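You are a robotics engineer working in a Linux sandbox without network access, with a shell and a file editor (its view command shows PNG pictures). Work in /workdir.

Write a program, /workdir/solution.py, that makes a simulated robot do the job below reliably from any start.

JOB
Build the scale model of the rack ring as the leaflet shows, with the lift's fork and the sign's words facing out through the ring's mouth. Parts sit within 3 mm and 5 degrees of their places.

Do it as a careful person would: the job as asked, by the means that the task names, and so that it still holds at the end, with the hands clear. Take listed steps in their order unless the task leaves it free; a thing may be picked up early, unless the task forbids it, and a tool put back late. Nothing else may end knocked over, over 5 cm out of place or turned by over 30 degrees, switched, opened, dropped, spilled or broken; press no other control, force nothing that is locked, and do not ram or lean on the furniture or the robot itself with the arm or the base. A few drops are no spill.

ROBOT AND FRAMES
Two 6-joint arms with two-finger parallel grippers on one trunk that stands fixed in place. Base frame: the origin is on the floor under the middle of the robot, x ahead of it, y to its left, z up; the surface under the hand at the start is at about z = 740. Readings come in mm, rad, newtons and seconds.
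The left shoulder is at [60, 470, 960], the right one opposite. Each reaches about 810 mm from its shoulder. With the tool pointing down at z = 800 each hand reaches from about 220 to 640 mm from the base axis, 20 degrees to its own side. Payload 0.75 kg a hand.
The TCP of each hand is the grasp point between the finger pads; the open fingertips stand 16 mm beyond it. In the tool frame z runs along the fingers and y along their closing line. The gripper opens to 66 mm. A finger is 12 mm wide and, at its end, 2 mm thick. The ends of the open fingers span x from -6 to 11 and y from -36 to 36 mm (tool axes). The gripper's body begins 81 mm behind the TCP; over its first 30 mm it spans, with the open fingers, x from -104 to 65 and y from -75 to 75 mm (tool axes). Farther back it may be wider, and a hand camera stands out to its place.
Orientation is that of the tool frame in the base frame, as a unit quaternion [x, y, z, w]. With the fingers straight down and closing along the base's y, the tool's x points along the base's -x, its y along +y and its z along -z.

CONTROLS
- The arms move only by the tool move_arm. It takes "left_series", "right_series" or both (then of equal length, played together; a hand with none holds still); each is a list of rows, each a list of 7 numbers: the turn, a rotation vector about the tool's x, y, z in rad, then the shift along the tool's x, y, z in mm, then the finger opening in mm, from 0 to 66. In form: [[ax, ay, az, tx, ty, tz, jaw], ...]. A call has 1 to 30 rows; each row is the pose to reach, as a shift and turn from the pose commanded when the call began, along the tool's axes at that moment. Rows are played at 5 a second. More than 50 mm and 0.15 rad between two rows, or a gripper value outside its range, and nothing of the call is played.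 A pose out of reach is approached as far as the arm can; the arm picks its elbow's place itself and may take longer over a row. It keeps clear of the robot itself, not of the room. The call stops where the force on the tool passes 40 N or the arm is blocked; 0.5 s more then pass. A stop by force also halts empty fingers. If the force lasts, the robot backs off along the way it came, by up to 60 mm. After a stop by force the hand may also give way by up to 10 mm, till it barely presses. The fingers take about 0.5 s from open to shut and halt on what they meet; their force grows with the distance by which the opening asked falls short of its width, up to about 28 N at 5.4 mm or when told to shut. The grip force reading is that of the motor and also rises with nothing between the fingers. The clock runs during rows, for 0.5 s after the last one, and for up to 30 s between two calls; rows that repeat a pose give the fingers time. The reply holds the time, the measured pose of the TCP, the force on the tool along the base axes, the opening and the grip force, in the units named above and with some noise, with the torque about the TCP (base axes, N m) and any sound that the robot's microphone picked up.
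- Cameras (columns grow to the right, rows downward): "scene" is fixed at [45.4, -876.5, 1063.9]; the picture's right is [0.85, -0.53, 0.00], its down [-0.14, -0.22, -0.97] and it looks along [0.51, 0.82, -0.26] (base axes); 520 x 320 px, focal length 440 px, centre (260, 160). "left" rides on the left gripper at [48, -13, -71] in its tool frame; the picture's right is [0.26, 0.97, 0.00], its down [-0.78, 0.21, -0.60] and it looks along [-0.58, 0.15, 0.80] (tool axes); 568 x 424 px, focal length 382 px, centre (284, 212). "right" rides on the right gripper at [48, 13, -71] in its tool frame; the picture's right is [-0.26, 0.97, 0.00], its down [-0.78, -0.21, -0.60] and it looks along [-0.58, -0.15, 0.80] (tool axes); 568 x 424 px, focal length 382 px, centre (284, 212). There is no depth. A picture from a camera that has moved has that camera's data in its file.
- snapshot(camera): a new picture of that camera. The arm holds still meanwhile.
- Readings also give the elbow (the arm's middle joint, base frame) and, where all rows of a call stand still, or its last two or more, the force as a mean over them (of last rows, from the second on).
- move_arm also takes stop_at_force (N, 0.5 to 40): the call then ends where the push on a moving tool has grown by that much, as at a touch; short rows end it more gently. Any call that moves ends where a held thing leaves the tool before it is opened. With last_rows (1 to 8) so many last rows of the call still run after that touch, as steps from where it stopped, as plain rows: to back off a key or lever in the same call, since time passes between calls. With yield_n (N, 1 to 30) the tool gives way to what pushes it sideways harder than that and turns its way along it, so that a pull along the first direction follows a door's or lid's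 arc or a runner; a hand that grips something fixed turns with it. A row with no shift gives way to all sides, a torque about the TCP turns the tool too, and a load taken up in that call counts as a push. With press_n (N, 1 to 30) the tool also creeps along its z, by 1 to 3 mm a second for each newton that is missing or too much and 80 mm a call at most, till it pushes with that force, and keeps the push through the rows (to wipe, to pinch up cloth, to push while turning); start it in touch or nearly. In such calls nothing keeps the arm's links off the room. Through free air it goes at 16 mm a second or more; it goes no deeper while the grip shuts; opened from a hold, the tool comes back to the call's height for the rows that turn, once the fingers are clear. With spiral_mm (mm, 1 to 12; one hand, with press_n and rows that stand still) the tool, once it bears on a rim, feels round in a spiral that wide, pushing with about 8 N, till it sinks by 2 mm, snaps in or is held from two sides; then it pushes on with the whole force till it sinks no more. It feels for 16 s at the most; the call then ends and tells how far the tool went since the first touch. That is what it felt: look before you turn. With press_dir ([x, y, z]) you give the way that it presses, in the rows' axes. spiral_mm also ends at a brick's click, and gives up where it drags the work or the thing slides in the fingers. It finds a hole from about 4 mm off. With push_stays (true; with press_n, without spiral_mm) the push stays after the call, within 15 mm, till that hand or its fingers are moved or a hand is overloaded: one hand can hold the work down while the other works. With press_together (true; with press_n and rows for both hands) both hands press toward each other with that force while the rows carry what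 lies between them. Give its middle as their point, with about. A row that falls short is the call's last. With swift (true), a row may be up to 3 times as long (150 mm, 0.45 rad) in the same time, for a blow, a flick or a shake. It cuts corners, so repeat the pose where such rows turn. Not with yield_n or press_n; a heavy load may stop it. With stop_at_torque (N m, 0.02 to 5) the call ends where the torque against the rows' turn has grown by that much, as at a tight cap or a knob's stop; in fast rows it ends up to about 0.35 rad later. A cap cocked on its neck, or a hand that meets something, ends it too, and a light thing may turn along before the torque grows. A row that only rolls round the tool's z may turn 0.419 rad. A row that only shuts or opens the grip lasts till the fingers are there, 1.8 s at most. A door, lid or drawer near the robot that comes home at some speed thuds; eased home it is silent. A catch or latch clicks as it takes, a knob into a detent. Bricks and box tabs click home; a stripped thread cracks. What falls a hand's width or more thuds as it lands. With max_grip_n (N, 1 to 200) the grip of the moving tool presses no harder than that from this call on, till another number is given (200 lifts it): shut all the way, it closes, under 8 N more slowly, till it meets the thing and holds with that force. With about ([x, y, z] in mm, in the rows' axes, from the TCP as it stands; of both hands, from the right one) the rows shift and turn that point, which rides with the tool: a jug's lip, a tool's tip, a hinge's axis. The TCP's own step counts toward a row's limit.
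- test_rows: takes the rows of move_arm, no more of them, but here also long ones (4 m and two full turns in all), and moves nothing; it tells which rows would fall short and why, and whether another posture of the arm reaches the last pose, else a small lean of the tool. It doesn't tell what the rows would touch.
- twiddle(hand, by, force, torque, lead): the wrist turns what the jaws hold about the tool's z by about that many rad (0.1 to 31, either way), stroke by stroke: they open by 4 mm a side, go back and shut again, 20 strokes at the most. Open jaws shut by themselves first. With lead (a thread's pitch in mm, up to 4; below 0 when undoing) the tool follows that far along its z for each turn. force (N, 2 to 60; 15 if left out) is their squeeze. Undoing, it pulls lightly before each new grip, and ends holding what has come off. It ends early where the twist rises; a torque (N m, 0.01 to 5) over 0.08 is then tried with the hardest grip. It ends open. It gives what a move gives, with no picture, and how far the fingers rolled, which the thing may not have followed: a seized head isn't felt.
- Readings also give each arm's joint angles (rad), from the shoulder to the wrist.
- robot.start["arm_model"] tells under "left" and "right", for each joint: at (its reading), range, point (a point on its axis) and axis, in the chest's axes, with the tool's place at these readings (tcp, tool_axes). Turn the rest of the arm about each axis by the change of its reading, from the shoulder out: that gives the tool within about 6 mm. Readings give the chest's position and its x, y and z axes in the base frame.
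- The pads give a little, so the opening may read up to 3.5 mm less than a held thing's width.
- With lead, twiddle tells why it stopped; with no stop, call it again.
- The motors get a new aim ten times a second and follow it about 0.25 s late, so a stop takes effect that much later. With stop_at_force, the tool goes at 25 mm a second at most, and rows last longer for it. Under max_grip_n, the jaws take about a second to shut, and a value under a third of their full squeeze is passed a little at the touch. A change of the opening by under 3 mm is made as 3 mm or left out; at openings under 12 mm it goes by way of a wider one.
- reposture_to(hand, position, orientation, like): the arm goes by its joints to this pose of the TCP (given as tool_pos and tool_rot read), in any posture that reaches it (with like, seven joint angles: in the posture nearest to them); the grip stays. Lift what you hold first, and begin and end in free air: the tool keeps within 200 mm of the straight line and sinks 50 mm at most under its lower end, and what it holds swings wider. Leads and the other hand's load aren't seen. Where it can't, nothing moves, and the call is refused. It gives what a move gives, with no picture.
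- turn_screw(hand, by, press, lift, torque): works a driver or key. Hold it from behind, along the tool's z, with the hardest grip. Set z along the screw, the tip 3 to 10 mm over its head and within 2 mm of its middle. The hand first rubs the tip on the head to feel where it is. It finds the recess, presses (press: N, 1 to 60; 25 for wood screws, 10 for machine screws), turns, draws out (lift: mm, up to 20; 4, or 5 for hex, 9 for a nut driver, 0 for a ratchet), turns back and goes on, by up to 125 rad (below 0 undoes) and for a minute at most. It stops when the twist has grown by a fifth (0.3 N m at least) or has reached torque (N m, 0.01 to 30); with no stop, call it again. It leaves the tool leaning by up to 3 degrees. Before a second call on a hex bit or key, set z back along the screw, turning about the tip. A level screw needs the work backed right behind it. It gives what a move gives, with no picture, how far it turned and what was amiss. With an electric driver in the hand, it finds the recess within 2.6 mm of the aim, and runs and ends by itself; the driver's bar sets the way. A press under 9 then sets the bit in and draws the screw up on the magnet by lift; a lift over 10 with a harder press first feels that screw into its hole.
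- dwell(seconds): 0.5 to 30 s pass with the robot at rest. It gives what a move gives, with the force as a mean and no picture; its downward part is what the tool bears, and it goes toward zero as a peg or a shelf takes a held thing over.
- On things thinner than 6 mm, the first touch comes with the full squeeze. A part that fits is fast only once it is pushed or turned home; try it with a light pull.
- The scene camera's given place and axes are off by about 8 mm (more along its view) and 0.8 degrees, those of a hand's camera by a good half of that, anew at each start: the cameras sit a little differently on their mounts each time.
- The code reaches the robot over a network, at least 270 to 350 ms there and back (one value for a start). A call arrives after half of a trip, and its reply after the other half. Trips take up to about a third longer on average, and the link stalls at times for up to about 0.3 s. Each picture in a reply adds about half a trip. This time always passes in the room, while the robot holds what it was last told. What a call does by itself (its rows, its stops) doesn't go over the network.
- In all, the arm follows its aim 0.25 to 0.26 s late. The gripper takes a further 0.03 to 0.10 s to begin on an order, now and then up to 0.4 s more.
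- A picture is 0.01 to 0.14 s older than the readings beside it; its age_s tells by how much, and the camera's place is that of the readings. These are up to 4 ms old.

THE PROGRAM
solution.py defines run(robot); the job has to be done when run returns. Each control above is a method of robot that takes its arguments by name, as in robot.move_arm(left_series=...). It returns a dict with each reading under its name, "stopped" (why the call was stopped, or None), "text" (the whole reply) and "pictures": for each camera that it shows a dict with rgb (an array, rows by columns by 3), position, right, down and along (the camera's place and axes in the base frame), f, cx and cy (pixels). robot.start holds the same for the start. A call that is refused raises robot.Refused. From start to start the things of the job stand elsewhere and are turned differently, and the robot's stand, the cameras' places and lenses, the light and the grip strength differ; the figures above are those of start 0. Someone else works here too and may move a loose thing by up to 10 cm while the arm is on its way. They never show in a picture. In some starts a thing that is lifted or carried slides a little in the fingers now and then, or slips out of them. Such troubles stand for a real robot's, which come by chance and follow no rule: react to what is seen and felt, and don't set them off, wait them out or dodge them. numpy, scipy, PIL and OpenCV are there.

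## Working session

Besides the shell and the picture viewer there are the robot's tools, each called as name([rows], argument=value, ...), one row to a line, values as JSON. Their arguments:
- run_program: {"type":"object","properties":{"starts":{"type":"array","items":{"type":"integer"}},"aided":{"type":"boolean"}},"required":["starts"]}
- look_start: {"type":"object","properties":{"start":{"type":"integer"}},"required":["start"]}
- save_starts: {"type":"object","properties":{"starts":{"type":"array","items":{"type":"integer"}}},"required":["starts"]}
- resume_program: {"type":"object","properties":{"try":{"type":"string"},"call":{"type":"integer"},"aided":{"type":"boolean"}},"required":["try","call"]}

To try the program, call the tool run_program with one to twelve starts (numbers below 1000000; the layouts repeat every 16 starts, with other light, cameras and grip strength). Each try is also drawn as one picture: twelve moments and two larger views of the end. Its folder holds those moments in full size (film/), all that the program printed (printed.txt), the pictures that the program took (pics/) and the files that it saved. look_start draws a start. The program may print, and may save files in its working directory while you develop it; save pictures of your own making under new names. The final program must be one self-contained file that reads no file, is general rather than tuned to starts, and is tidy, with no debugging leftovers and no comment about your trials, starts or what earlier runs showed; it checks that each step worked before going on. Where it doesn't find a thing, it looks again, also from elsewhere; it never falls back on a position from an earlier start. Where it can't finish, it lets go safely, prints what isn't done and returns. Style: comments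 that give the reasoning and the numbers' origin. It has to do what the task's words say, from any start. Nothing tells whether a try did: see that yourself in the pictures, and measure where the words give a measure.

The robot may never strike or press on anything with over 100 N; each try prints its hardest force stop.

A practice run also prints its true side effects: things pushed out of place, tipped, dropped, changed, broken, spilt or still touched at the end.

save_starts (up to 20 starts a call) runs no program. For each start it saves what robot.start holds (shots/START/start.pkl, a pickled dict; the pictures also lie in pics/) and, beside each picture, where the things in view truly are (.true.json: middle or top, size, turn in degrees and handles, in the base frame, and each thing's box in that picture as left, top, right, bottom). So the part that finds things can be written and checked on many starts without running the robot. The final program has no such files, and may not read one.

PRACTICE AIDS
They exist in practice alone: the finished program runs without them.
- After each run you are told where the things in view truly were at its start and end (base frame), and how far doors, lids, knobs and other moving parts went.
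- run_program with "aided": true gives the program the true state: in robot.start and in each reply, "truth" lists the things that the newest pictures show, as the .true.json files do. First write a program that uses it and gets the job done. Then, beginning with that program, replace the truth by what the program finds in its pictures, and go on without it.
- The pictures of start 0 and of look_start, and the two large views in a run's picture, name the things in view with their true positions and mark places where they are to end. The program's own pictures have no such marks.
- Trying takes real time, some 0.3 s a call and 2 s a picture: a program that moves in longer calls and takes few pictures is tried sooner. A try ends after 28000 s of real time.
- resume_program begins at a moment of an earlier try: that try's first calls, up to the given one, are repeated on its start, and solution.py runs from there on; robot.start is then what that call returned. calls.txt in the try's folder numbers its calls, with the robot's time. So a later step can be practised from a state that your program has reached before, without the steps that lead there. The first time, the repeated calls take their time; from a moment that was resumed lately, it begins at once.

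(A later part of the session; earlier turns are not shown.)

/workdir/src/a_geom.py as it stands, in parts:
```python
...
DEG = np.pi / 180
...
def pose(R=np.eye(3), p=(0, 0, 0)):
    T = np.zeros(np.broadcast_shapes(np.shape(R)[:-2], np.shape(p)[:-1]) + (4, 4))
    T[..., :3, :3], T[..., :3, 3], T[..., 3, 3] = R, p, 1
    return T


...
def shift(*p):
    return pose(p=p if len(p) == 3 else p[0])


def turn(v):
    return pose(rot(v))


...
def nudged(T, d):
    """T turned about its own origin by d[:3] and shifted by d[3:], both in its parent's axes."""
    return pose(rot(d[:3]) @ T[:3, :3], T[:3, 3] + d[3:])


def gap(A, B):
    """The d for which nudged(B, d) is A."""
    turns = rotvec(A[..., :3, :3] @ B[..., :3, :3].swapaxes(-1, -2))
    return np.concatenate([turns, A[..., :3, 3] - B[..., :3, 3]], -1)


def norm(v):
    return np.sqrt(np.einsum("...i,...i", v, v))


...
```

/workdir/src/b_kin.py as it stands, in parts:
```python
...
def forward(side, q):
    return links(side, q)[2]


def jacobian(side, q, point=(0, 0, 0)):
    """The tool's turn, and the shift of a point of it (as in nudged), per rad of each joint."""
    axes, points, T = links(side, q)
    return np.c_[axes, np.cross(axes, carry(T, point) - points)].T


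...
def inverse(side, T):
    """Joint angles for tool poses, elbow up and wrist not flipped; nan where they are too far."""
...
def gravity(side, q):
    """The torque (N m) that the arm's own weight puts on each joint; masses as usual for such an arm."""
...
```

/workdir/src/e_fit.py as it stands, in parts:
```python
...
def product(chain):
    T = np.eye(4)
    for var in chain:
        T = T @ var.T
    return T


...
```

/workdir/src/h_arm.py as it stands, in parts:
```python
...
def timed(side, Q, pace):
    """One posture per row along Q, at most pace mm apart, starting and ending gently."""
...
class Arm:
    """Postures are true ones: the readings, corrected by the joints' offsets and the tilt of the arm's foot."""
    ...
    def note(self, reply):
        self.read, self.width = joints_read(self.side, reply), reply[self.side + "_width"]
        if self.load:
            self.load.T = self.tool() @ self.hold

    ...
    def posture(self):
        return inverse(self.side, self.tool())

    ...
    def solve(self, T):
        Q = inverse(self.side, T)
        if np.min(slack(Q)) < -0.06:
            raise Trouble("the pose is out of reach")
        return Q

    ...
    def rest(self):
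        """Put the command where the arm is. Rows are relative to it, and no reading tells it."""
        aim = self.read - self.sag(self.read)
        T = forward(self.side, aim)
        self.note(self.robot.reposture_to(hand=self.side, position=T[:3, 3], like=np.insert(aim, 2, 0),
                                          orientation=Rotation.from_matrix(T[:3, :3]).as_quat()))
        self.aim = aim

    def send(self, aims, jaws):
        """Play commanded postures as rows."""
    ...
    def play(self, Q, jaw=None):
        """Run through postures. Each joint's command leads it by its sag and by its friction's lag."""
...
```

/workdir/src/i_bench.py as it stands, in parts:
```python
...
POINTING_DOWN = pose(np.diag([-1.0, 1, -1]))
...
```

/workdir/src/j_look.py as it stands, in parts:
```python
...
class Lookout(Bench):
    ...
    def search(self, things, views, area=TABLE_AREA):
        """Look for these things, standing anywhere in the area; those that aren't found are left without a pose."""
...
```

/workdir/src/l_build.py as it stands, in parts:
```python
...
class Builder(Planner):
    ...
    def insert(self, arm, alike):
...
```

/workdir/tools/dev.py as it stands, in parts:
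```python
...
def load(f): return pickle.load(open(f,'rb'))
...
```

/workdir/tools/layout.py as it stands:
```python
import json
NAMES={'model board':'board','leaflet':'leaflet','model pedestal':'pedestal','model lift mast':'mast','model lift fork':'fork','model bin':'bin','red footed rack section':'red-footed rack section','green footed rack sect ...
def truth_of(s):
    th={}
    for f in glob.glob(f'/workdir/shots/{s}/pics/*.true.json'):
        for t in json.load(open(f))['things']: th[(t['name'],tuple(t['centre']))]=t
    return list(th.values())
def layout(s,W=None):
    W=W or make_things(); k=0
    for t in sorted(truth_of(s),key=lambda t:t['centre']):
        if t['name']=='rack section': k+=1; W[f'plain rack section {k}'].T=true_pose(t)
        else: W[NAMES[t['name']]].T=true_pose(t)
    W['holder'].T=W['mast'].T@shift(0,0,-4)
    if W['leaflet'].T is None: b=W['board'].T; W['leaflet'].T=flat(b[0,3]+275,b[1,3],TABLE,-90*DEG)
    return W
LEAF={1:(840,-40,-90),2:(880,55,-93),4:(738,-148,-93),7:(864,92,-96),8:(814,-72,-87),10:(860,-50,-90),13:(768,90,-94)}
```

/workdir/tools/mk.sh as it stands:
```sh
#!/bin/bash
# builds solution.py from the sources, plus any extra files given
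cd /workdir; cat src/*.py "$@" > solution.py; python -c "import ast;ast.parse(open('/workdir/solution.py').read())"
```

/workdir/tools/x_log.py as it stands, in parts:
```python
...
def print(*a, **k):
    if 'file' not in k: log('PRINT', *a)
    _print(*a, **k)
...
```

View /workdir/view/a.png

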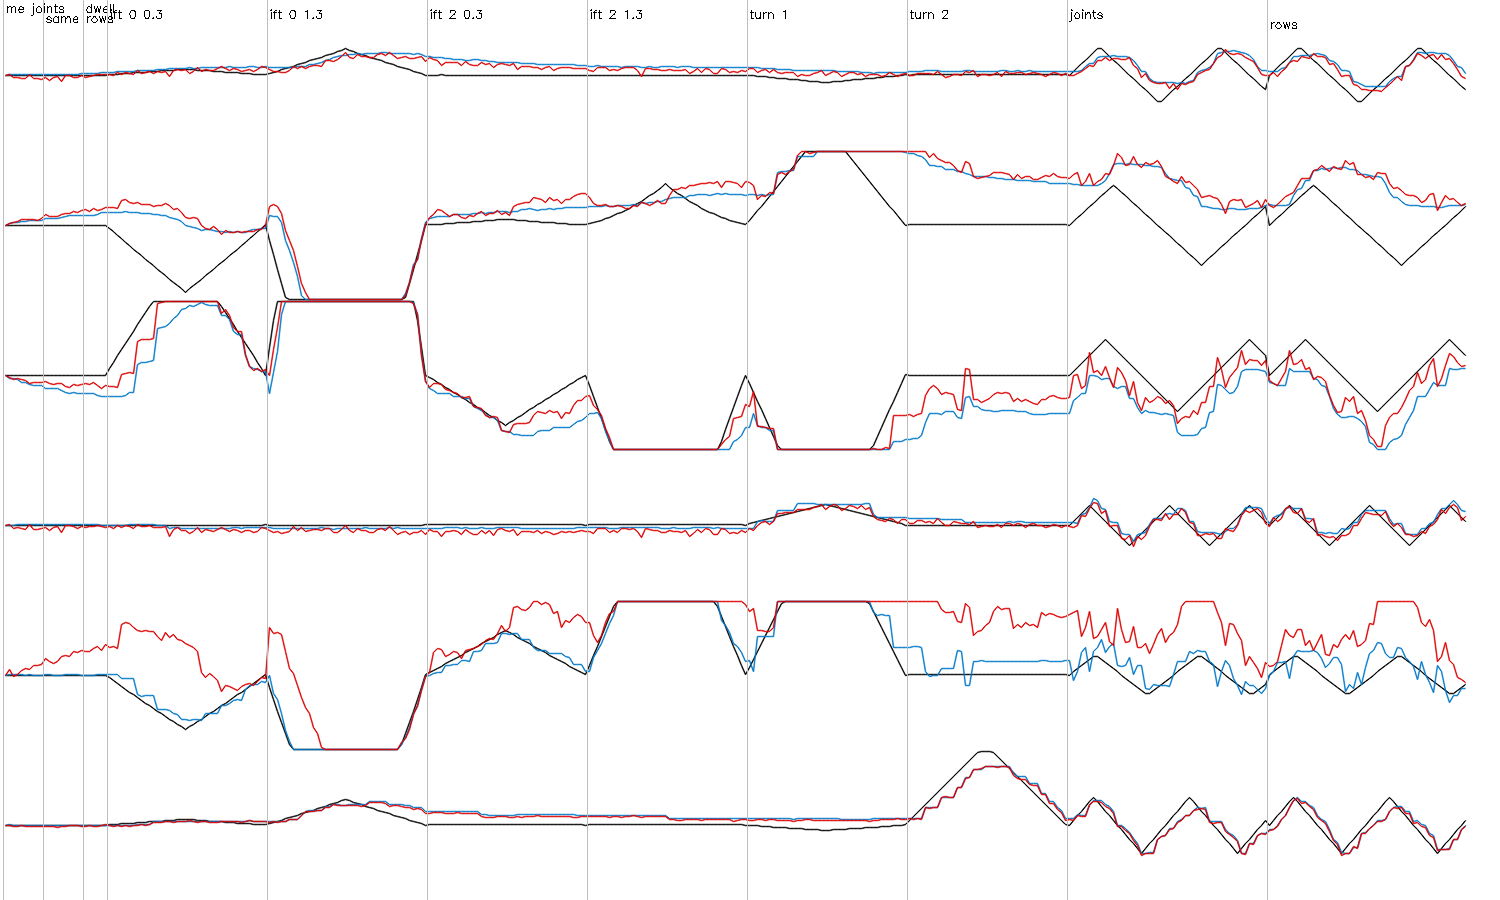

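```bash
cd /workdir && g(){ awk -v a=$2 -v b=$3 '{n=substr($1,2)+0} n>=a&&n<=b' runs/028_start$1/log.txt | cut -c1-215; }; g 7 1376 1406 | grep -v "glide miss"; g 5 876 893 | cut -c1-140
```

```text
[1377 2008s]    slide [-0. -0. -2.] -> [-0.18  0.04 -1.18] F [1.2, 1.2, 1.9] z 879.4
[1377 2008s]   poised [ 0.14  0.38  0.09  0.52  1.03 10.17]
[1381 2012s] m150  board 186/0.83 68/0.86 [-0.06  0.16 -0.06  0.08  0.26 -0.18] | tie beam 192/0.77 51/0.85 [0.05 0.37 0.03 0.09 0.96 0.3 ] | sign 47/0.64 72/0.83 [-0.86  0.64  0.03 -0.34  0.68 -0.08]
[1382 2014s]     creep [-3.44  4.36 -0.64] -> [ 0.22 -0.39 -3.41] F [-6.5, -7.3, 0.1] [-0.63 -0.75 -0.07  1.68  0.77  5.09]
[1383 2015s]     creep [-0.76  1.8  -1.48] -> [-0.73  1.6   0.07] F [-2.5, -4.4, 1.0] [-0.46 -0.7  -0.03  0.07  0.07  5.16]
[1384 2016s]     creep [ 1.52 -0.92 -1.64] -> [-0.04 -0.34 -3.5 ] F [-5.0, -4.5, 0.8] [-0.68 -0.93 -0.05  0.53 -0.08  1.61]
[1385 2017s]     creep [-1.2   1.52 -0.32] -> [0.63 0.75 0.47] F [-2.8, -2.3, 0.1] [-0.48 -0.74 -0.15 -0.34  0.67  2.12]
[1386 2018s]     creep [ 0.6  -1.64  3.28] -> [-1.08  0.12 -0.6 ] F [-1.0, -2.1, -0.1] [-0.61 -0.87 -0.02 -0.36 -0.52  1.5 ]
[1387 2019s]     creep [ 2.72 -2.84 -1.24] -> [-0.32  0.2  -0.01] F [0.3, 2.0, 1.9] [-0.72 -0.81 -0.03 -0.58 -0.9   1.5 ]
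[1388 2020s]     creep [ 0.88 -0.76 -1.  ] -> [ 0.52 -0.38  0.04] F [1.7, 2.4, 1.7] [-0.64 -0.77  0.08 -0.24 -0.35  1.55]
[1389 2021s]     creep [ 0.32 -0.28 -0.04] -> [-0.06 -0.23 -0.23] F [-4.2, -3.0, 0.2] [-0.67 -0.79  0.06  0.01 -0.42  1.31]
[1390 2022s]     creep [ 0.76  0.   -2.72] -> [ 0.32 -0.19  0.18] F [-2.0, -1.7, 1.4] [-0.64 -0.73  0.14  0.16 -0.09  1.5 ]
[1391 2023s]     creep [ 0.44  0.6  -1.04] -> [ 0.4  -0.05 -0.5 ] F [-2.8, -2.8, 1.3] [-0.57 -0.7   0.15  0.18  0.34  1.01]
[1392 2024s]     creep [ 0.04 -0.48  1.76] -> [-0.09 -0.28 -0.07] F [-5.5, -4.3, 0.0] [-0.61 -0.77  0.19  0.5   0.23  0.92]
[1393 2026s]     creep [ 0.32  0.16 -2.6 ] -> [ 0.06 -0.09 -2.33] F [-5.7, -5.0, 0.1] [-0.77 -0.9   0.17  0.65  0.22 -1.44]
[1394 2026s]     creep [ 0.16  0.12 -0.64] -> [ 0.48  0.1  -1.24] F [-5.9, -6.0, 0.8] [-0.78 -0.85  0.15  0.52  0.68 -2.67]
[1394 2026s]   home_in depth 2.5 True creeps 13 off [-0.78 -0.85  0.15  0.52  0.68 -2.67]
[1395 2028s]    slide [-0.29  0.22 -4.13] -> [ 0.92  1.47 -0.63] F [-2.6, 0.3, 2.7] z 866.3
[1396 2029s]    slide [-1.39 -0.91 -3.6 ] -> [ 0.07  0.58 -2.28] F [3.6, 4.2, 7.1] z 864.1
[1397 2030s]    slide [-0. -0. -2.] -> [-0.13  0.01  0.03] F [4.7, 3.3, 7.6] z 864.2
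[1398 2031s]    slide [-0. -0. -2.] -> [-0.16 -0.23 -0.02] F [-1.6, -0.2, 6.2] z 864.2
[1399 2032s]    slide [-0. -0. -2.] -> [ 0.1   0.25 -0.04] F [2.2, 1.2, 10.7] z 864.2
[1399 2032s]   lowered to 1.4969911235656355
[1400 2034s]   grip [ 3.  6. 15. 15.] width 14.7 force 0.1 moved [-0.04 -0.2   0.52 -0.11 -0.09  1.76]
[1405 2039s] m151  board 187/0.81 112/0.87 [ 0.2  -0.13  0.03 -0.13 -0.24  0.34] | tie beam 143/0.77 88/0.85 [ 0.15 -0.86  0.38  1.71  0.04 -0.18] | sign 43/0.60 85/0.84 [ 0.98 -2.34  0.28  0.67 -2.07  0.01]
[1405 2039s] SITS tie beam True [ 0.55 -0.17 -0.12 -1.15  1.43 -0.03]
[1405 2039s] SITS sign False [ 1.99  1.3  -0.19 -1.33  2.27  1.66]
[1406 2042s]   travel left to [360.3  152.62 972.06] miss [ 0.1   0.11  0.16 -0.57 -0.64 -0.69] width 65.5
[876 1306s]     creep [ 2.96 -4.52  1.32] -> [-0.09 -0.1  -0.12] F [-0.2, 1.1, 0.5] [-0.08  1.06  0.6  -0.33  0.53  2.7 ]
[877 1306s]     creep [ 0.16 -0.6   0.56] -> [ 0.52 -1.28 -0.25] F [0.3, 0.6, 0.8] [-0.17  1.18  0.54  0.33 -0.69  2.46]
[878 1308s]     creep [ 0.44  0.6  -2.4 ] -> [ 0.34  0.16 -0.07] F [0.6, 0.9, 0.5] [-0.1   1.1   0.52  0.68 -0.45  2.38]
[879 1308s]     creep [-3.88  3.6   1.16] -> [-0.03 -0.05 -0.15] F [0.8, 0.0, 0.4] [-0.13  1.11  0.43  0.66 -0.51  2.23]
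[880 1310s]     creep [-0.6  0.6  0. ] -> [-0.67  0.36 -0.17] F [1.3, 0.8, -0.2] [-0.17  1.12  0.51 -0.06 -0.29  2.06]
[881 1311s]     creep [ 1.04  1.2  -2.84] -> [-0.1   0.59 -1.27] F [-2.3, -2.5, 1.5] [-0.22  1.19  0.42 -0.29  0.26  0.8 ]
[882 1312s]     creep [0. 0. 0.] -> [ 0.09  0.15 -0.07] F [-1.6, -2.4, 2.1] [-0.17  1.15  0.41 -0.21  0.45  0.73]
[883 1313s]     creep [-0.28 -0.44  1.48] -> [-0.    0.1  -0.06] F [-0.6, -2.5, 1.3] [-0.17  1.15  0.41 -0.23  0.54  0.67]
[884 1314s]     creep [ 3.44 -3.6   0.16] -> [-0.07  0.13  0.01] F [-2.2, -1.8, 1.7] [-0.17  1.14  0.43 -0.31  0.65  0.67]
[885 1315s]     creep [ 0.32 -0.72  0.72] -> [-0.11 -0.18  0.06] F [-0.5, 0.1, 0.1] [-0.21  1.18  0.57 -0.42  0.42  0.74]
[886 1316s]     creep [ 0.48 -0.44  0.12] -> [ 0.04 -0.15 -0.02] F [-1.0, 0.4, 0.7] [-0.2   1.19  0.65 -0.36  0.28  0.72]
[887 1317s]     creep [ 0.32 -0.28 -0.16] -> [ 0.87 -1.03  0.04] F [-1.5, -0.3, 0.4] [-0.22  1.2   0.62  0.66 -0.62  0.76]
[888 1318s]     creep [-6.    2.08 -1.96] -> [ 0.16 -0.06 -0.36] F [4.0, 3.3, 5.5] [-0.02  1.02  0.52  0.92 -0.54  0.38]
[889 1319s]     creep [-1.04  0.6  -3.16] -> [-0.35  0.33 -1.17] F [3.3, 2.1, 7.9] [ 0.12  0.87  0.29  0.6  -0.16 -0.8 ]
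[890 1320s]     creep [-0.16 -0.12 -2.84] -> [-0.05 -0.02  0.02] F [3.0, 1.2, 10.2] [ 0.26  0.73  0.26  0.63 -0.11 -0.79]
[891 1321s]     creep [-0.32 -0.12 -2.84] -> [-0.01  0.08  0.14] F [3.9, 0.8, 11.7] [ 0.54  0.6   0.14  0.68  0.12 -0.66]
[892 1322s]     creep [-0.16 -0.28 -3.  ] -> [-0.03  0.13 -0.13] F [2.4, -0.4, 14.5] [ 0.65  0.51  0.08  0.68  0.31 -0.8 ]
[893 1323s]     creep [-0.16  0.   -1.8 ] -> [0.05 0.04 0.02] F [2.5, -0.4, 15.2] [ 0.92  0.32 -0.    0.82  0.51 -0.8 ]
[893 1323s]   home_in depth 2.5 False creeps 22 off [ 0.92  0.32 -0.    0.82  0.51 -0.8 ]
```

```bash
cd /workdir && cat > /tmp/t26.py <<'E'
import re,glob,sys,numpy as np
for f in sorted(sum([glob.glob(f'runs/{p}*/log.txt') for p in sys.argv[1:]],[])):
    held=None; first=False
    for l in open(f):
        if ' PICK ' in l: name=l.split(' PICK ')[1][:8].split(' left')[0].split(' right')[0]; held=None
        if ' grip ' in l:
            held=name if re.search(r'0\. +0\. *\] width',l) else None; first=True
        if held and re.search(r'\] m\d+ ',l):
            seg=l.strip().split('|')[-1]; v=np.array(re.findall(r'\[([^\]]*)\]',seg)[-1].split(),float) if seg.endswith(']') else None
            if v is not None and (np.abs(v[:3]).max()>(4 if first else 2.5) or np.abs(v[3:]).max()>(4 if first else 2.5)): print(f[5:-8],'first' if first else 'later',l.split(']')[0],seg[-90:])
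            first=False
E
python /tmp/t26.py 028 026; python - <<'E'
import pickle
for n in (150,151,152,153,154):
    print([(t['name'][6:],t['centre'],t['tilt'],t['foot_top_z']) for t in pickle.load(open(f'/workdir/runs/028_start7/m_{n}.pkl','rb'))['truth'] if 'sign' in t['name'] or 'beam' in t['name']])
E
```

```text
026_start3 first [803 1174s [803 1174s] m81  green-fo 149/0.59 [ 3.68 -2.77  0.01  2.11  7.96 -1.52]
026_start3 later [809 1188s  green-fo 135/0.57 [-1.51 -0.93  0.55  1.9  -2.89 -0.43]
026_start3 later [832 1214s  green-fo 131/0.58 [-1.34  2.16 -0.02 -4.01 -2.33  0.09]
026_start4 later [523 806s  plain ra 146/0.63 117/0.74 [ 2.26  1.8  -0.16 -3.5   4.24 -1.14]
026_start4 later [555 839s  plain ra 151/0.66 118/0.75 [ 1.58  0.18 -0.17 -0.43  2.95 -0.89]
026_start4 later [580 866s  plain ra 145/0.71 119/0.79 [-0.41  2.35 -0.04 -4.37 -0.8   0.21]
026_start4 first [773 1110s [773 1110s] m78  red-foot 119/0.83 [-0.77  0.59 -0.07 -2.22 -5.48  0.61]
026_start6 first [630 1022s [630 1022s] m68  red-foot 123/0.82 [-0.67 -0.04  0.02 -1.55 -5.03  1.24]
028_start1 later [742 1064s  plain ra 130/0.65 128/0.79 [ 2.25  1.24 -0.11 -2.34  4.05  0.45]
028_start1 later [770 1093s  plain ra 118/0.61 130/0.83 [ 1.37  1.3  -0.03 -2.4   2.55  0.32]
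028_start7 later [694 1101s  plain ra 44/0.81 [-3.51 -2.05  0.21  3.36 -5.34  3.57]
028_start7 later [805 1249s  plain ra 132/0.43 133/0.80 [ 2.66  0.91  0.31 -1.82  4.88  0.72]
028_start7 later [832 1278s  plain ra 128/0.44 144/0.81 [ 2.29  1.78  0.25 -3.31  4.21  0.28]
028_start7 later [857 1307s  plain ra 121/0.37 145/0.78 [ 1.52  1.78  0.22 -3.32  2.82  0.21]
[('tie beam', [463.0, 37.0, 864.0], 0, [860.0, 869.0]), ('sign', [464.0, 36.0, 895.0], 4, [877.0, 913.0])]
[('tie beam', [465.0, 39.0, 864.0], 0, [860.0, 869.0]), ('sign', [465.0, 39.0, 881.0], 5, [862.0, 901.0])]
[('tie beam', [465.0, 39.0, 864.0], 0, [860.0, 869.0]), ('sign', [465.0, 39.0, 881.0], 5, [862.0, 901.0])]
[('tie beam', [465.0, 39.0, 864.0], 0, [860.0, 869.0]), ('sign', [465.0, 39.0, 881.0], 5, [862.0, 901.0])]
[('tie beam', [465.0, 39.0, 864.0], 0, [860.0, 869.0]), ('sign', [465.0, 39.0, 881.0], 5, [862.0, 901.0])]
```

```bash
cd /workdir && cat tools/rep.py; cat /tmp/t12.py; cat /tmp/ed.py; ls runs/028_start5 | grep cp_ | tr '\n' ' '; grep -E "PICK|SET DOWN" runs/028_start5/log.txt | grep -E "red" | cut -c1-150
```

```text
# offline replay of a logged measure call
exec(open('/workdir/tools/dev.py').read())
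import json
_h=open('/workdir/tools/x_log.py').read(); exec(_h[_h.index('def state_of'):_h.index('class Tap')])
_U=np.r_[[1/DEG]*3,1,1,1]
class _R: pass
_B={}
def bench(run):
    if run not in _B:
        r=_R(); r.start=load(f'/workdir/runs/{run}/start.pkl'); _B[run]=Builder(r)
    return _B[run]
def picture(run,index):
    fs=sorted((f for f in glob.glob(f'/workdir/runs/{run}/pics/*.png') if not os.path.basename(f).startswith('000_')),key=lambda f:int(os.path.basename(f).split('_')[0]))
    f=fs[index-1]; j=json.load(open(f[:-3]+'json')); j['rgb']=cv2.imread(f)[...,::-1]
    return Picture(j)
def unpack(run,b,packed):
    arms={a.side:a for a in b.arms}; views=[]
    for side,index,reads,widths in packed:
        v=View(b.arms,arms[side],picture(run,index))
        v.reads={a:(a.read if np.array_equal(a.read,reads[s]) else reads[s]) for s,a in arms.items()}; v.widths={a:widths[s] for s,a in arms.items()}; views.append(v)
    return views
def replay(run,n):
    m=load(f'/workdir/runs/{run}/m_{n:03d}.pkl'); b=bench(run); restore(b,m['state'])
    doubts={b.things[k]:v for k,v in m['doubts'].items()}
    return b,unpack(run,b,m['views']),doubts,next(a for a in b.arms if a.side==m['worker'])
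def show(run,ns,scale=1.5,cols=2,name='view/a.png'):
    ims=[]
    for n in ns:
        b,views,doubts,w=replay(run,n); got={}
        keep=Scene.keep; sup=support
        init=Scene.__init__
        def spy(self,*a,**k): init(self,*a,**k); got['scene']=self
        Scene.__init__=spy
        amiss=b.measure(views,doubts,w); Scene.__init__=init
        ss=got['scene'].sights(views,doubts)
        for v in views:
            own=[s for s in ss if s.view is v]
            im=draw(own,scale) if own else cv2.resize(v.picture.rgb,None,fx=scale,fy=scale)
            cv2.putText(im,f'm{n} {v.arm.side} '+str([t.name for t in amiss]),(5,18),0,0.6,(255,255,0),2); ims.append(im)
    sheet(ims,cols,name)
if __name__=='__main__' and len(sys.argv)>2 and sys.argv[0].endswith('rep.py'): show(sys.argv[1],list(map(int,sys.argv[2:])))
exec(open('/workdir/tools/dev.py').read()); exec(open('/workdir/tools/layout.py').read())
import time
class R: pass
for s in map(int,sys.argv[1:]):
    r=R(); r.start=load(f'/workdir/shots/{s}/start.pkl'); b=Planner(r); layout(s,b.things); b.unseen=[]
    if s in LEAF: b.things['leaflet'].T=flat(*LEAF[s][:2],TABLE,LEAF[s][2]*DEG)
    b.table_top=ConvexHull(np.vstack([carry(t.T,t.dots)[:,:2] for t in b.known()])).equations
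    out=[]; t0=time.time()
    for place in STEPS:
        c=[t for t in b.things.values() if t.seat is None and (t.name.startswith(place) or (place in('left','back','right') and t.name.startswith('plain')))]
        for t in c: t.place=place
        ms=[(b.plan(t),t) for t in c]; m,t=min(ms,key=lambda x:x[0].cost); txt=f'{place[:4]} {m.cost:.1f}'
        for k in range(3):
            txt+=' '+m.arm.side[0].upper()+str(int(np.degrees(np.arccos(-m.grasp[2,2]))))
            if m.spot is None: break
            txt+='b' if m.spot[2,3]>745 else 't'; t.T=m.spot; m=b.plan(t)
        t.seat=seat_of(place); t.T=b.board.T@t.seat; out.append(txt)
    print(s,round(time.time()-t0),'s |',' | '.join(out),flush=True)

def sub(f, a, b):
    f='/workdir/src/'+f.replace('.py','')+'.py' if '/' not in f else f
    s=open(f).read(); assert s.count(a)==1, (f, a, s.count(a)); open(f,'w').write(s.replace(a,b))
def cut(f, a, b, new):
    f='/workdir/src/'+f.replace('.py','')+'.py' if '/' not in f else f
    s=open(f).read(); assert s.count(a)==1, (f, a, s.count(a)); i=s.index(a); j=s.index(b,i) if b else len(s); open(f,'w').write(s[:i]+new+s[j:])
cp_1042_sign.pkl cp_150_mast.pkl cp_209_fork.pkl cp_273_bin.pkl cp_301_bin.pkl cp_360_right.pkl cp_421_back.pkl cp_478_left.pkl cp_558_red.pkl cp_589_red.pkl cp_600_red.pkl cp_669_green.pkl cp_743_tiebeam.pkl cp_806_sign.pkl cp_87_pedestal.pkl [558 859s] PICK red-footed rack section left cost 0.1 lean 15 at [435.6  276.35 739.45] spot None
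[589 904s] SET DOWN red-footed rack section [380. 180. 740.]
[600 936s] PICK red-footed rack section left cost 0.1 lean 15 at [382.83 178.2  740.  ] spot None
```

```bash
cd /workdir && g(){ awk -v a=$2 -v b=$3 '{n=substr($1,2)+0} n>=a&&n<=b' runs/028_start$1/log.txt | cut -c1-215; }; g 7 745 880 | grep -vE "glide miss|creep \[|travel" | sed 's/board [^|]*| //'; python - <<'E'
import pickle
for n in range(80,95):
    d=pickle.load(open(f'/workdir/runs/028_start7/m_{n:03d}.pkl','rb'))
    print(n,[(t['centre'],t['yaw'],t['tilt']) for t in d['truth'] if 'rack' in t['name'] and t['centre'][2]>815])
E
```

```text
[747 1171s]   home_in depth 0 True creeps 4 off [0.13 0.12 0.02 0.87 0.03 0.01]
[748 1174s]   grip [37.4 31.4 25.4  0.   0. ] width 29.6 force 27.4 moved [ 0.02  0.2  -0.01 -0.92  0.01 -0.81]
[751 1177s] m83  plain ra 132/0.86 [-0.03  0.39 -0.02 -0.73 -1.13  0.2 ]
[751 1177s] INSERT plain rack section 3 left
[755 1190s] m84  plain ra 132/0.80 [ 0.23 -0.11 -0.14  0.09  0.43  0.03]
[762 1201s] m85  plain ra 141/0.48 133/0.77 [ 0.28 -0.28 -0.06  0.58  0.49  0.03]
[768 1208s] m86  plain ra 119/0.43 132/0.80 [ 0.04 -0.07 -0.1   0.27 -0.   -0.08]
[771 1213s]    slide [-0. -0. -2.] -> [ 0.09  0.13 -1.52] F [-0.5, -0.9, 0.9] z 770.3
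[771 1213s]   poised [-0.17 -0.16  0.16  1.1  -0.71 10.64]
[775 1216s] m87  plain ra 131/0.45 132/0.80 [-0.06  0.01 -0.04 -0.07 -0.11  0.07]
[796 1240s]   home_in depth 2.5 True creeps 21 off [-0.48 -0.57  0.36  1.68 -0.03 -2.21]
[797 1241s]    slide [-0.97  0.62 -5.  ] -> [-0.12 -0.42 -0.33] F [5.8, -4.3, 5.6] z 758.8
[798 1242s]    slide [-1.81  1.69 -5.  ] -> [-0.6   0.15 -0.08] F [4.8, -4.1, 6.6] z 758.8
[798 1242s]   lowered to 5.447410421475865
[801 1246s]    slide [-0. -0. -2.] -> [ 0.42 -0.15  0.12] F [-1.5, -0.4, 1.3] z 770.5
[801 1246s]   poised [-0.07 -0.07 -0.05 -0.12 -0.43  9.29]
[805 1249s] m88  plain ra 132/0.43 133/0.80 [ 2.66  0.91  0.31 -1.82  4.88  0.72]
[808 1253s]    slide [-0. -0. -2.] -> [-0.13  0.46 -1.03] F [3.4, -2.0, -1.0] z 771.7
[808 1253s]   poised [-0.12 -0.23 -0.03  1.39 -0.31 11.16]
[812 1256s] m89  plain ra 125/0.45 133/0.80 [ 0.17 -0.25  0.04  0.55  0.31 -0.04]
[825 1271s]   home_in depth 2.5 False creeps 13 off [ 0.07 -2.22 -0.16  4.4  -1.93 -1.22]
[828 1275s]    slide [-0. -0. -2.] -> [ 0.23  0.12 -1.86] F [1.0, -0.7, 2.5] z 770.8
[828 1275s]   poised [-0.07 -0.25 -0.16  1.27 -1.12 10.16]
[832 1278s] m90  plain ra 128/0.44 144/0.81 [ 2.29  1.78  0.25 -3.31  4.21  0.28]
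[835 1283s]    slide [-0. -0. -2.] -> [ 0.01 -0.03 -0.83] F [1.0, -1.1, 1.1] z 771.3
[835 1283s]   poised [ 0.44 -0.24  0.14 -0.49  2.11  9.39]
[839 1286s] m91  plain ra 132/0.44 144/0.79 [-0.24  0.   -0.13 -0.06 -0.46  0.07]
[848 1297s]   home_in depth 2.5 True creeps 9 off [ 0.18 -0.97 -1.08  0.97  0.32 -2.61]
[849 1298s]    slide [-0.48  0.1  -5.  ] -> [ 1.64 -1.07 -0.19] F [2.0, -1.7, 6.1] z 759.8
[850 1299s]    slide [-3.38  1.73 -5.  ] -> [ 0.45 -0.28 -0.2 ] F [5.1, -2.7, 8.5] z 759.8
[850 1299s]   lowered to 5.199655175533849
[853 1303s]    slide [-0. -0. -2.] -> [-0.42 -0.08 -2.93] F [-1.4, 1.1, 1.8] z 772.1
[853 1303s]   poised [ 0.02  0.1   0.08  0.27 -0.77  9.45]
[857 1307s] m92  plain ra 121/0.37 145/0.78 [ 1.52  1.78  0.22 -3.32  2.82  0.21]
[860 1312s]    slide [-0. -0. -2.] -> [ 0.82 -0.22  0.57] F [5.1, -4.0, -2.1] z 769.8
[860 1312s]   poised [ 0.09 -0.3   0.05  1.62 -0.13 10.54]
[864 1316s] m93  plain ra 119/0.45 145/0.78 [-0.05 -0.04 -0.02  0.06 -0.09  0.02]
[873 1326s]   home_in depth 2.5 True creeps 9 off [-0.09 -1.2   0.04 -0.06 -0.57 -3.28]
[874 1327s]    slide [-0.   -0.   -4.71] -> [ 0.25 -0.23 -0.44] F [-0.6, -0.6, 1.3] z 755.7
[875 1328s]    slide [-0.28 -0.03 -4.3 ] -> [ 0.04 -0.28 -2.74] F [-0.7, 0.0, 2.3] z 753.0
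[876 1330s]    slide [-0.49  0.17 -2.  ] -> [ 0.67 -0.56 -0.72] F [2.3, -1.9, 4.7] z 752.3
[877 1331s]    slide [-1.9   1.05 -2.  ] -> [ 0.52 -0.03 -0.55] F [5.8, -4.0, 7.0] z 751.8
[878 1332s]    slide [-0.  0. -2.] -> [-0.05  0.11 -0.01] F [5.3, -2.3, 5.7] z 751.8
[878 1332s]   lowered to 0.39749682583544654
[879 1334s]   grip [28.4 34.4 43.4 43.4] width 43.0 force 0.2 moved [ 0.24  0.07 -0.12 -0.25  0.39  0.87]
80 []
81 []
82 []
83 [([588.0, 439.0, 838.0], -119.0, 1)]
84 [([605.0, 142.0, 843.0], -31.0, 1)]
85 [([605.0, 142.0, 845.0], -32.0, 1)]
86 [([599.0, 122.0, 825.0], -31.0, 1)]
87 [([598.0, 124.0, 824.0], -31.0, 2)]
88 [([598.0, 127.0, 825.0], -32.0, 2)]
89 [([600.0, 123.0, 826.0], -32.0, 1)]
90 [([596.0, 125.0, 823.0], -32.0, 2)]
91 [([597.0, 125.0, 825.0], -32.0, 1)]
92 [([595.0, 123.0, 826.0], -31.0, 2)]
93 [([597.0, 123.0, 824.0], -31.0, 0)]
94 []
```

```bash
cd /workdir && cat > /tmp/t27.py <<'E'
import pickle,sys,numpy as np,cv2
exec(open('src/a_geom.py').read()); exec(open('src/b_kin.py').read())
np.set_printoptions(precision=1,suppress=True,linewidth=200)
out=pickle.load(open(f'runs/030_start4/steps.pkl','rb'))
A=np.array([o[3] for o in out]); R=np.array([o[4] for o in out]); M=np.array([o[1] for o in out])
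for m,js in (('turn 2',(2,4,5)),('shift 0 0.3',(2,4)),('shift 2 0.3',(2,4)),('shift 2 1.3',(1,2,4)),('turn 1',(2,4))):
    i=np.flatnonzero(M==m); print(m)
    for j in js: print('  j',j,'ask/step %.1f'%(np.diff(A[i,j])[3]*1e3),' '.join('%.0f'%v for v in np.diff(R[i,j])*1e3))
E
python /tmp/t27.py
```

```text
turn 2
  j 2 ask/step 0.0 0 0 1 7 4 0 -0 -0 1 -0 -0 -3 -0 11 0 -5 -0 -1 -0 -0 -0 -0 0 0 -0 -0 -0 -0 -0 -1 -0 -0 -0 0 0 -0 0 -0 -0
  j 4 ask/step 0.0 0 -0 -0 -12 -2 0 0 4 -0 0 0 9 -0 -17 0 12 -0 0 -0 -0 -0 0 0 0 0 0 -0 -0 -0 0 0 -0 0 0 -0 -0 0 0 0
  j 5 ask/step 2.0 0 0 0 6 0 0 0 5 0 0 -0 5 -0 5 0 4 0 -0 1 -0 0 0 0 0 -0 -4 -2 -0 0 -3 -0 -0 -5 0 -4 0 -3 -2 -4
shift 0 0.3
  j 2 ask/step 3.1 0 0 0 0 1 0 14 1 0 0 1 16 1 0 1 3 1 3 0 1 -0 1 1 -1 -0 -0 -0 -5 -0 -2 -6 -1 -0 -11 -5 -1 -0 -1 -0
  j 4 ask/step -1.4 0 -0 -2 0 -0 0 -8 -1 0 0 -0 -7 -0 0 -0 -2 -0 -3 -0 -0 0 0 -0 4 -0 0 -0 4 -0 1 2 0 -0 6 2 0 -0 1 -0
shift 2 0.3
  j 2 ask/step -1.2 -1 -1 0 0 -0 -1 -0 -0 -1 -0 -4 -1 -1 -2 -1 -0 -1 -5 -0 -0 -1 -0 -0 0 -0 0 2 0 0 0 1 -0 0 0 0 2 1 0 2
  j 4 ask/step 1.1 1 0 0 3 -0 1 -0 2 0 -0 5 0 0 4 0 -0 0 5 -0 -0 0 -0 -3 -0 -0 -4 -2 0 -0 -2 -0 0 0 -2 -0 -4 -0 -0 -3
shift 2 1.3
  j 1 ask/step 0.7 -0 -0 0 1 -0 0 0 -0 0 0 0 -0 1 -0 0 -0 1 -0 1 0 0 0 0 0 1 0 0 0 -0 -0 0 0 -0 0 -1 0 -0 0 -0
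  j 2 ask/step -5.7 0 0 -3 -6 -4 -5 -7 -7 -7 -1 -2 -2 -16 -1 -11 -3 -4 -8 -5 -1 -0 -0 7 0 2 13 0 3 14 2 9 2 15 0 2 9 1 2 4
  j 4 ask/step 4.9 7 4 3 5 5 4 7 6 5 2 4 3 11 3 7 3 4 7 4 0 -3 -7 -5 0 -5 -7 -1 -7 -9 -2 -7 -3 -9 -3 -4 -5 -2 -3 -4
turn 1
  j 2 ask/step -4.4 7 -6 -1 -0 -1 -0 -22 -1 -0 -1 -0 -13 0 -0 -0 0 -31 -1 -1 -1 -0 -0 21 -0 1 0 -0 5 1 1 20 1 0 2 0 16 0 0 1
  j 4 ask/step 4.0 -5 17 0 -0 0 -0 20 -0 -0 0 -0 14 0 -0 -0 0 27 0 1 0 -0 -0 -27 1 0 0 0 -8 -1 0 -16 -1 0 -1 0 -16 -0 0 -0
```

```bash
cd /workdir && cat > /tmp/t28.py <<'E'
import pickle,sys,numpy as np,cv2
exec(open('src/a_geom.py').read()); exec(open('src/b_kin.py').read())
np.set_printoptions(precision=2,suppress=True,linewidth=200)
sets=[]
for run in ('029_start4','030_start4'):
    out=pickle.load(open(f'runs/{run}/steps.pkl','rb'))
    for g in dict.fromkeys((o[0],o[1]) for o in out):
        rows=[o for o in out if o[:2]==g]
        if len(rows)>20: sets.append((run[:3]+g[0]+' '+g[1],np.array([o[3] for o in rows]),np.array([o[4] for o in rows])))
B=np.array([5.5,11,7,2,2,4.5])/1e3
def score(Aq,R):
    # one-step prediction
    best=[]
    for j in range(6):
        offs=np.median(R[:,j]-Aq[:,j])+np.linspace(-8e-3,8e-3,33)[:,None]
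        pred=np.clip(R[:-1,j],Aq[1:,j]+offs-B[j],Aq[1:,j]+offs+B[j])
        best.append(np.sqrt(((pred-R[1:,j])**2).mean(1)).min()*1e3)
    return np.array(best)
def quant(A,pos,ori):
    T=forward('right',A); P=T[:,:3,3]; r=Rotation.from_matrix(T[:,:3,:3])
    if pos: P=np.round(P/pos)*pos
    if ori:
        kind,st=ori
        if kind=='rotvec': r=Rotation.from_rotvec(np.round(r.as_rotvec()/st)*st)
        elif kind=='quat': r=Rotation.from_quat(np.round(r.as_quat()/st)*st)
        else: r=Rotation.from_euler(kind,np.round(r.as_euler(kind)/st)*st)
    return inverse('right',pose(r.as_matrix(),P))
if __name__=='__main__':
  for pos,ori in [(0,None),(1,None),(1,('rotvec',.01)),(1,('quat',.01)),(1,('quat',.005)),(1,('xyz',.01)),(1,('XYZ',.01)),(1,('xyz',.5*DEG)),(1,('xyz',DEG)),(0,('xyz',.01)),(0,('rotvec',.01))]:
    print(pos,ori,np.array([score(quant(A,pos,ori),R)[[2,4,5]].mean() for n,A,R in sets]))
  print([n for n,_,_ in sets])
E
python /tmp/t28.py
```

```text
0 None [2.05 2.03 3.71 4.26 2.11 2.02 1.3  3.3  4.5  2.71 3.05 3.27]
1 None [2.26 2.22 4.06 4.65 2.49 2.33 1.47 3.35 4.48 2.71 3.38 3.5 ]
1 ('rotvec', 0.01) [2.77 3.02 5.58 6.24 2.48 2.35 1.46 3.27 5.96 2.96 4.36 4.6 ]
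1 ('quat', 0.01) [ 4.92  5.25 10.82 10.98  2.4   2.61  1.41  2.84  8.51  3.68  8.77  8.55]
1 ('quat', 0.005) [2.86 2.86 5.51 6.36 2.49 2.33 1.47 3.38 4.58 3.1  4.2  4.55]
1 ('xyz', 0.01) [2.95 3.16 5.56 6.49 2.49 2.33 1.47 3.36 4.58 3.11 4.37 4.55]
1 ('XYZ', 0.01) [2.95 3.14 5.52 6.41 2.49 2.33 1.47 3.36 4.58 3.09 4.39 4.56]
1 ('xyz', 0.008726646259971648) [2.94 3.02 4.88 5.64 2.54 2.32 1.5  3.61 4.72 2.97 3.94 4.6 ]
1 ('xyz', 0.017453292519943295) [4.77 5.31 9.09 9.83 2.44 2.44 1.44 3.06 8.35 3.2  7.27 7.07]
0 ('xyz', 0.01) [2.81 2.98 4.74 5.91 2.11 2.02 1.3  3.32 4.6  3.11 4.37 4.46]
0 ('rotvec', 0.01) [2.55 2.83 5.09 5.85 2.1  2.04 1.29 3.22 5.98 2.96 4.41 4.63]
['029near joints', '029near rows', '029far joints', '029far rows', '030far shift 0 0.3', '030far shift 0 1.3', '030far shift 2 0.3', '030far shift 2 1.3', '030far turn 1', '030far turn 2', '030far joints', '030far rows']
```

```bash
cd /workdir && export OMP_NUM_THREADS=1 OPENBLAS_NUM_THREADS=1 && cat > /tmp/t29.py <<'E'
exec(open('/tmp/t28.py').read().replace("__main__","x"))
import itertools
def emulate(A,tp,tr,lam,w,ticks):
    T=forward('right',A); q=A[0].copy(); out=[q.copy()]; Tq=forward('right',q); J=jacobian('right',q)*np.r_[w,w,w,1e-3,1e-3,1e-3][:,None]
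    for k in range(1,len(A)):
        d=gap(T[k],T[k-1])
        for u in np.arange(1,ticks+1)/ticks:
            G=nudged(T[k-1],d*u)
            for it in range(30):
                e=gap(G,Tq)
                if np.linalg.norm(e[3:])<tp and np.linalg.norm(e[:3])<tr: break
                J=jacobian('right',q)*np.r_[w,w,w,1e-3,1e-3,1e-3][:,None]
                q=q+J.T@np.linalg.solve(J@J.T+lam**2*np.eye(6),e*np.r_[w,w,w,1e-3,1e-3,1e-3]); Tq=forward('right',q)
        out.append(q.copy())
    return np.array(out)
use=[sets[i] for i in (0,1,2,3,4,6,7,8,11)]
print([n for n,_,_ in use])
base=np.array([score(A,R)[[2,4,5]].mean() for n,A,R in use]); print(base)
res=[]
for tp,tr,lam,w,ticks in itertools.product((0.5,1,1.5),(0.005,0.01),(0.005,0.03,0.06),(0.3,1),(1,2)):
    s=np.array([score(emulate(A,tp,tr,lam,w,ticks),R)[[2,4,5]].mean() for n,A,R in use]); res.append(((s/base).mean(),(tp,tr,lam,w,ticks),s/base))
for r in sorted(res,key=lambda r:r[0])[:8]: print('%.2f'%r[0],r[1],r[2])
print(np.min([r[2] for r in res],0))
E
time python /tmp/t29.py
```

```text
['029near joints', '029near rows', '029far joints', '029far rows', '030far shift 0 0.3', '030far shift 2 0.3', '030far shift 2 1.3', '030far turn 1', '030far rows']
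[2.05 2.03 3.71 4.26 2.11 1.3  3.3  4.5  3.27]
0.92 (0.5, 0.005, 0.06, 0.3, 2) [0.99 1.   0.99 1.01 0.7  0.71 0.76 1.11 1.01]
0.92 (0.5, 0.005, 0.06, 1, 1) [0.99 1.01 1.   1.02 0.71 0.68 0.79 1.09 1.01]
0.92 (0.5, 0.005, 0.06, 1, 2) [0.99 1.   1.   1.   0.7  0.75 0.79 1.09 1.  ]
0.93 (0.5, 0.005, 0.03, 0.3, 1) [1.   0.99 1.   1.   0.72 0.78 0.83 1.07 1.  ]
0.94 (1, 0.005, 0.03, 0.3, 2) [1.   0.98 0.99 1.   0.84 0.7  0.83 1.08 0.99]
0.94 (0.5, 0.005, 0.06, 0.3, 1) [0.98 1.   1.   1.03 0.78 0.69 0.86 1.08 1.03]
0.94 (1, 0.005, 0.03, 1, 2) [0.99 1.01 1.   1.   0.83 0.7  0.88 1.06 0.98]
0.94 (0.5, 0.005, 0.03, 1, 1) [1.   1.   1.   1.   0.74 0.81 0.88 1.04 1.  ]
[0.95 0.98 0.99 1.   0.7  0.68 0.71 1.01 0.98]
real	0m22.718s
user	0m22.605s
sys	0m0.060s
```

```bash
cd /workdir && cat > tools/x_steps.py <<'E'


import pickle
def run(robot):
    arm = Arm(robot, "right"); arm.rest(); out = []
    rng = np.random.default_rng(1)
    def jump(aim):
        Tt = forward("right", aim)
        arm.note(robot.reposture_to(hand="right", position=Tt[:3, 3], like=np.insert(aim, 2, 0), orientation=Rotation.from_matrix(Tt[:3, :3]).as_quat())); arm.aim = aim
    T = shift(400, -400, 1010) @ turn([0.25, -0.3, 0.5]) @ POINTING_DOWN
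    arm.play(timed("right", np.linspace(arm.posture(), inverse("right", T), 30), 25))
    jump(arm.aim)
    signs = np.array([1, 1, -1, 1, 1, -1])
    for mode in ("rows", "joints"):
        for lap in range(6 if mode == "rows" else 4):
            for k in range(22):
                aim = arm.aim + signs * (-1) ** lap * rng.uniform(0.006, 0.013, 6)
                arm.send([aim], 66) if mode == "rows" else jump(aim)
                out.append((lap, mode, k, arm.aim, arm.read))
    pickle.dump(out, open("steps.pkl", "wb"))
E
tools/mk.sh tools/x_steps.py
```

```text
(no output)
```

run_program(starts=[4], aided=true)

```text
start 4: the program ran to its end; ended at 231 s after 223 calls; force stops 0; side effects: none; picture: runs/031_start4/film.png
truly, at the start (base frame, mm): model board middle [432.0, -91.0, 750.0], turned -84.0 degrees; red footed rack section middle [574.0, 293.0, 800.0], turned -20.0 degrees; rack section middle [291.0, 316.0, 794.0], turned 28.0 degrees; rack section middle [408.0, 160.0, 794.0], turned -95.0 degrees; rack section middle [561.0, 129.0, 794.0], turned -20.0 degrees; green footed rack section middle [574.0, -486.0, 800.0], turned -31.0 degrees; model pedestal middle [272.0, -334.0, 753.0], turned 11.0 degrees; model lift mast middle [457.0, -330.0, 788.0], turned -90.0 degrees; model lift fork middle [580.0, -370.0, 749.0], turned 43.0 degrees; model bin middle [302.0, -402.0, 748.0], turned -11.0 degrees; model tie beam middle [453.0, -522.0, 744.0], turned -70.0 degrees; model sign middle [519.0, -330.0, 760.0], turned -90.0 degrees
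truly, at the end (base frame, mm): model board middle [432.0, -91.0, 750.0], turned -84.0 degrees; red footed rack section middle [574.0, 293.0, 800.0], turned -20.0 degrees; rack section middle [291.0, 316.0, 794.0], turned 28.0 degrees; rack section middle [408.0, 160.0, 794.0], turned -95.0 degrees; rack section middle [561.0, 129.0, 794.0], turned -20.0 degrees; green footed rack section middle [574.0, -486.0, 800.0], turned -31.0 degrees; model pedestal middle [272.0, -334.0, 753.0], turned 11.0 degrees; model lift mast middle [457.0, -330.0, 788.0], turned -90.0 degrees; model lift fork middle [580.0, -370.0, 749.0], turned 43.0 degrees; model bin middle [302.0, -402.0, 748.0], turned -11.0 degrees; model tie beam middle [453.0, -522.0, 744.0], turned -70.0 degrees; model sign middle [519.0, -330.0, 760.0], turned -90.0 degrees
```

```bash
cd /workdir && cat > /tmp/t30.py <<'E'
import pickle,sys,numpy as np,cv2
exec(open('src/a_geom.py').read()); exec(open('src/b_kin.py').read())
np.set_printoptions(precision=2,suppress=True,linewidth=200)
SAG = np.array([0, 2.7, 2.7, 9, 9, 0]) / 1000
out=pickle.load(open(f'runs/031_start4/steps.pkl','rb'))
L=np.array([o[0] for o in out]); M=np.array([o[1] for o in out]); K=np.array([o[2] for o in out]); A=np.array([o[3] for o in out]); R=np.array([o[4] for o in out])
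lag=R-A-SAG*np.array([gravity('right',r) for r in R]); res=np.full_like(lag,np.nan)
for m in ('rows','joints'):
    for l in range(6):
        i=(M==m)&(L==l)&(K>=3)
        if i.any():
            res[i]=lag[i]-lag[i].mean(0); print(m,l,'mean',lag[i].mean(0)*1e3,'sd',lag[i].std(0)*1e3)
ok=np.isfinite(res[:,0]); T=forward('right',A)
E=np.array([jacobian('right',a)@r for a,r in zip(A,res)])*np.r_[1e3,1e3,1e3,1,1,1]
Et=np.concatenate([np.einsum('nji,nj->ni',T[:,:3,:3],E[:,:3]),np.einsum('nji,nj->ni',T[:,:3,:3],E[:,3:])],1)
for m in ('rows','joints'):
    i=ok&(M==m); print(m,'base sd',E[i].std(0),'max',np.abs(E[i]).max(0)); print(m,'tool sd',Et[i].std(0),'max',np.abs(Et[i]).max(0))
    print(' autocorr',np.array([np.corrcoef(E[1:][i[1:]&i[:-1],j],E[:-1][i[1:]&i[:-1],j])[0,1] for j in range(6)]))
print(np.corrcoef(res[ok].T))
E
python /tmp/t30.py
```

```text
rows 0 mean [-5.39 -7.32  9.29 -4.78 -1.88  5.25] sd [1.54 1.32 1.87 2.64 1.96 2.01]
rows 1 mean [ 5.57 11.01 -8.89  2.1   2.38 -4.55] sd [1.37 2.11 2.18 2.59 2.96 3.42]
rows 2 mean [-4.7  -9.04 12.6  -4.36 -4.09  3.85] sd [1.6  1.65 1.58 2.37 2.03 2.56]
rows 3 mean [ 6.3   9.86 -7.8   1.46  1.42 -4.96] sd [1.59 1.57 2.47 2.38 3.12 2.92]
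rows 4 mean [-4.53 -7.67 12.45 -4.13 -5.02  4.09] sd [1.71 1.68 2.32 2.06 2.63 2.84]
rows 5 mean [ 5.33 10.17 -6.89  3.1   0.86 -6.75] sd [1.51 1.37 2.29 2.29 2.8  2.33]
joints 0 mean [-5.45 -8.3  11.   -4.37 -2.82  4.75] sd [1.26 1.35 1.8  2.31 2.22 2.9 ]
joints 1 mean [ 4.64 10.96 -9.66  2.49  4.12 -5.95] sd [1.81 1.29 1.73 3.53 1.74 3.62]
joints 2 mean [-5.53 -7.84 10.81 -4.06 -3.31  4.35] sd [1.95 1.56 2.32 3.47 2.4  4.13]
joints 3 mean [ 5.31 10.78 -9.88  2.24  3.45 -5.99] sd [1.21 1.58 1.9  2.64 2.34 3.17]
rows base sd [2.04 2.25 2.13 0.27 0.37 0.31] max [5.47 6.14 6.08 0.86 0.96 0.81]
rows tool sd [1.98 2.27 2.17 0.31 0.34 0.3 ] max [4.38 5.1  6.24 1.09 0.88 0.81]
 autocorr [-0.02  0.02  0.04 -0.08  0.16  0.2 ]
joints base sd [2.32 1.75 2.22 0.25 0.31 0.31] max [5.17 4.15 5.38 0.57 1.11 0.75]
joints tool sd [2.17 2.   2.16 0.29 0.31 0.28] max [5.14 5.24 4.43 1.15 0.69 0.67]
 autocorr [-0.15 -0.26  0.11 -0.04 -0.16  0.09]
[[ 1.   -0.03 -0.23 -0.77 -0.06  0.62]
 [-0.03  1.   -0.82 -0.04  0.77  0.01]
 [-0.23 -0.82  1.    0.34 -0.85 -0.28]
 [-0.77 -0.04  0.34  1.   -0.1  -0.72]
 [-0.06  0.77 -0.85 -0.1   1.    0.07]
 [ 0.62  0.01 -0.28 -0.72  0.07  1.  ]]
```

```bash
cd /workdir && cat > /tmp/t31.py <<'E'
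src=open('/tmp/t30.py').read().replace('print(','(lambda *a:0)('); exec(src)
r=Rotation.from_matrix(T[:,:3,:3])
feat={f'p{j}':(T[:,j,3],np.linspace(0.5,2.5,6000)) for j in range(3)}
for nm,v in (('q',r.as_quat(canonical=False)),('rv',r.as_rotvec()),('xyz',r.as_euler('xyz')),('XYZ',r.as_euler('XYZ')),('m',T[:,:3,:3].reshape(-1,9))):
    for j in range(v.shape[1]): feat[f'{nm}{j}']=(np.unwrap(v[:,j]),np.linspace(0.002,0.02,6000))
for mode in ('joints','rows'):
  i=ok&(M==mode); out=[]
  for nm,(v,per) in feat.items():
    Z_=np.exp(2j*np.pi*v[i][None]/per[:,None]); Y_=E[i]/E[i].std(0)
    c=np.abs(Z_@Y_)/i.sum()*np.sqrt(2); a,b=np.unravel_index(c.argmax(),c.shape); out.append((round(c.max(),2),nm,round(per[a],5),int(b),round(np.angle(Z_[a]@Y_[:,b]),2)))
  print(mode,i.sum(),[tuple(map(str,o)) for o in sorted(out,reverse=True)[:7]])
E
python /tmp/t31.py
```

```text
joints 76 [('0.51', 'm2', '0.00508', '1', '0.02'), ('0.48', 'xyz2', '0.01054', '0', '-1.84'), ('0.48', 'XYZ0', '0.00231', '1', '-0.3'), ('0.47', 'm4', '0.00832', '3', '-1.01'), ('0.47', 'XYZ2', '0.0027', '2', '1.6'), ('0.46', 'rv2', '0.00354', '2', '1.74'), ('0.46', 'q0', '0.01576', '4', '0.9')]
rows 114 [('0.45', 'm4', '0.00552', '5', '0.38'), ('0.42', 'p1', '0.56001', '2', '0.87'), ('0.42', 'm1', '0.00385', '3', '-2.89'), ('0.4', 'XYZ2', '0.01968', '3', '-1.94'), ('0.39', 'XYZ0', '0.00419', '4', '0.4'), ('0.38', 'rv0', '0.00447', '4', '-2.84'), ('0.38', 'm0', '0.0021', '4', '0.29')]
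```

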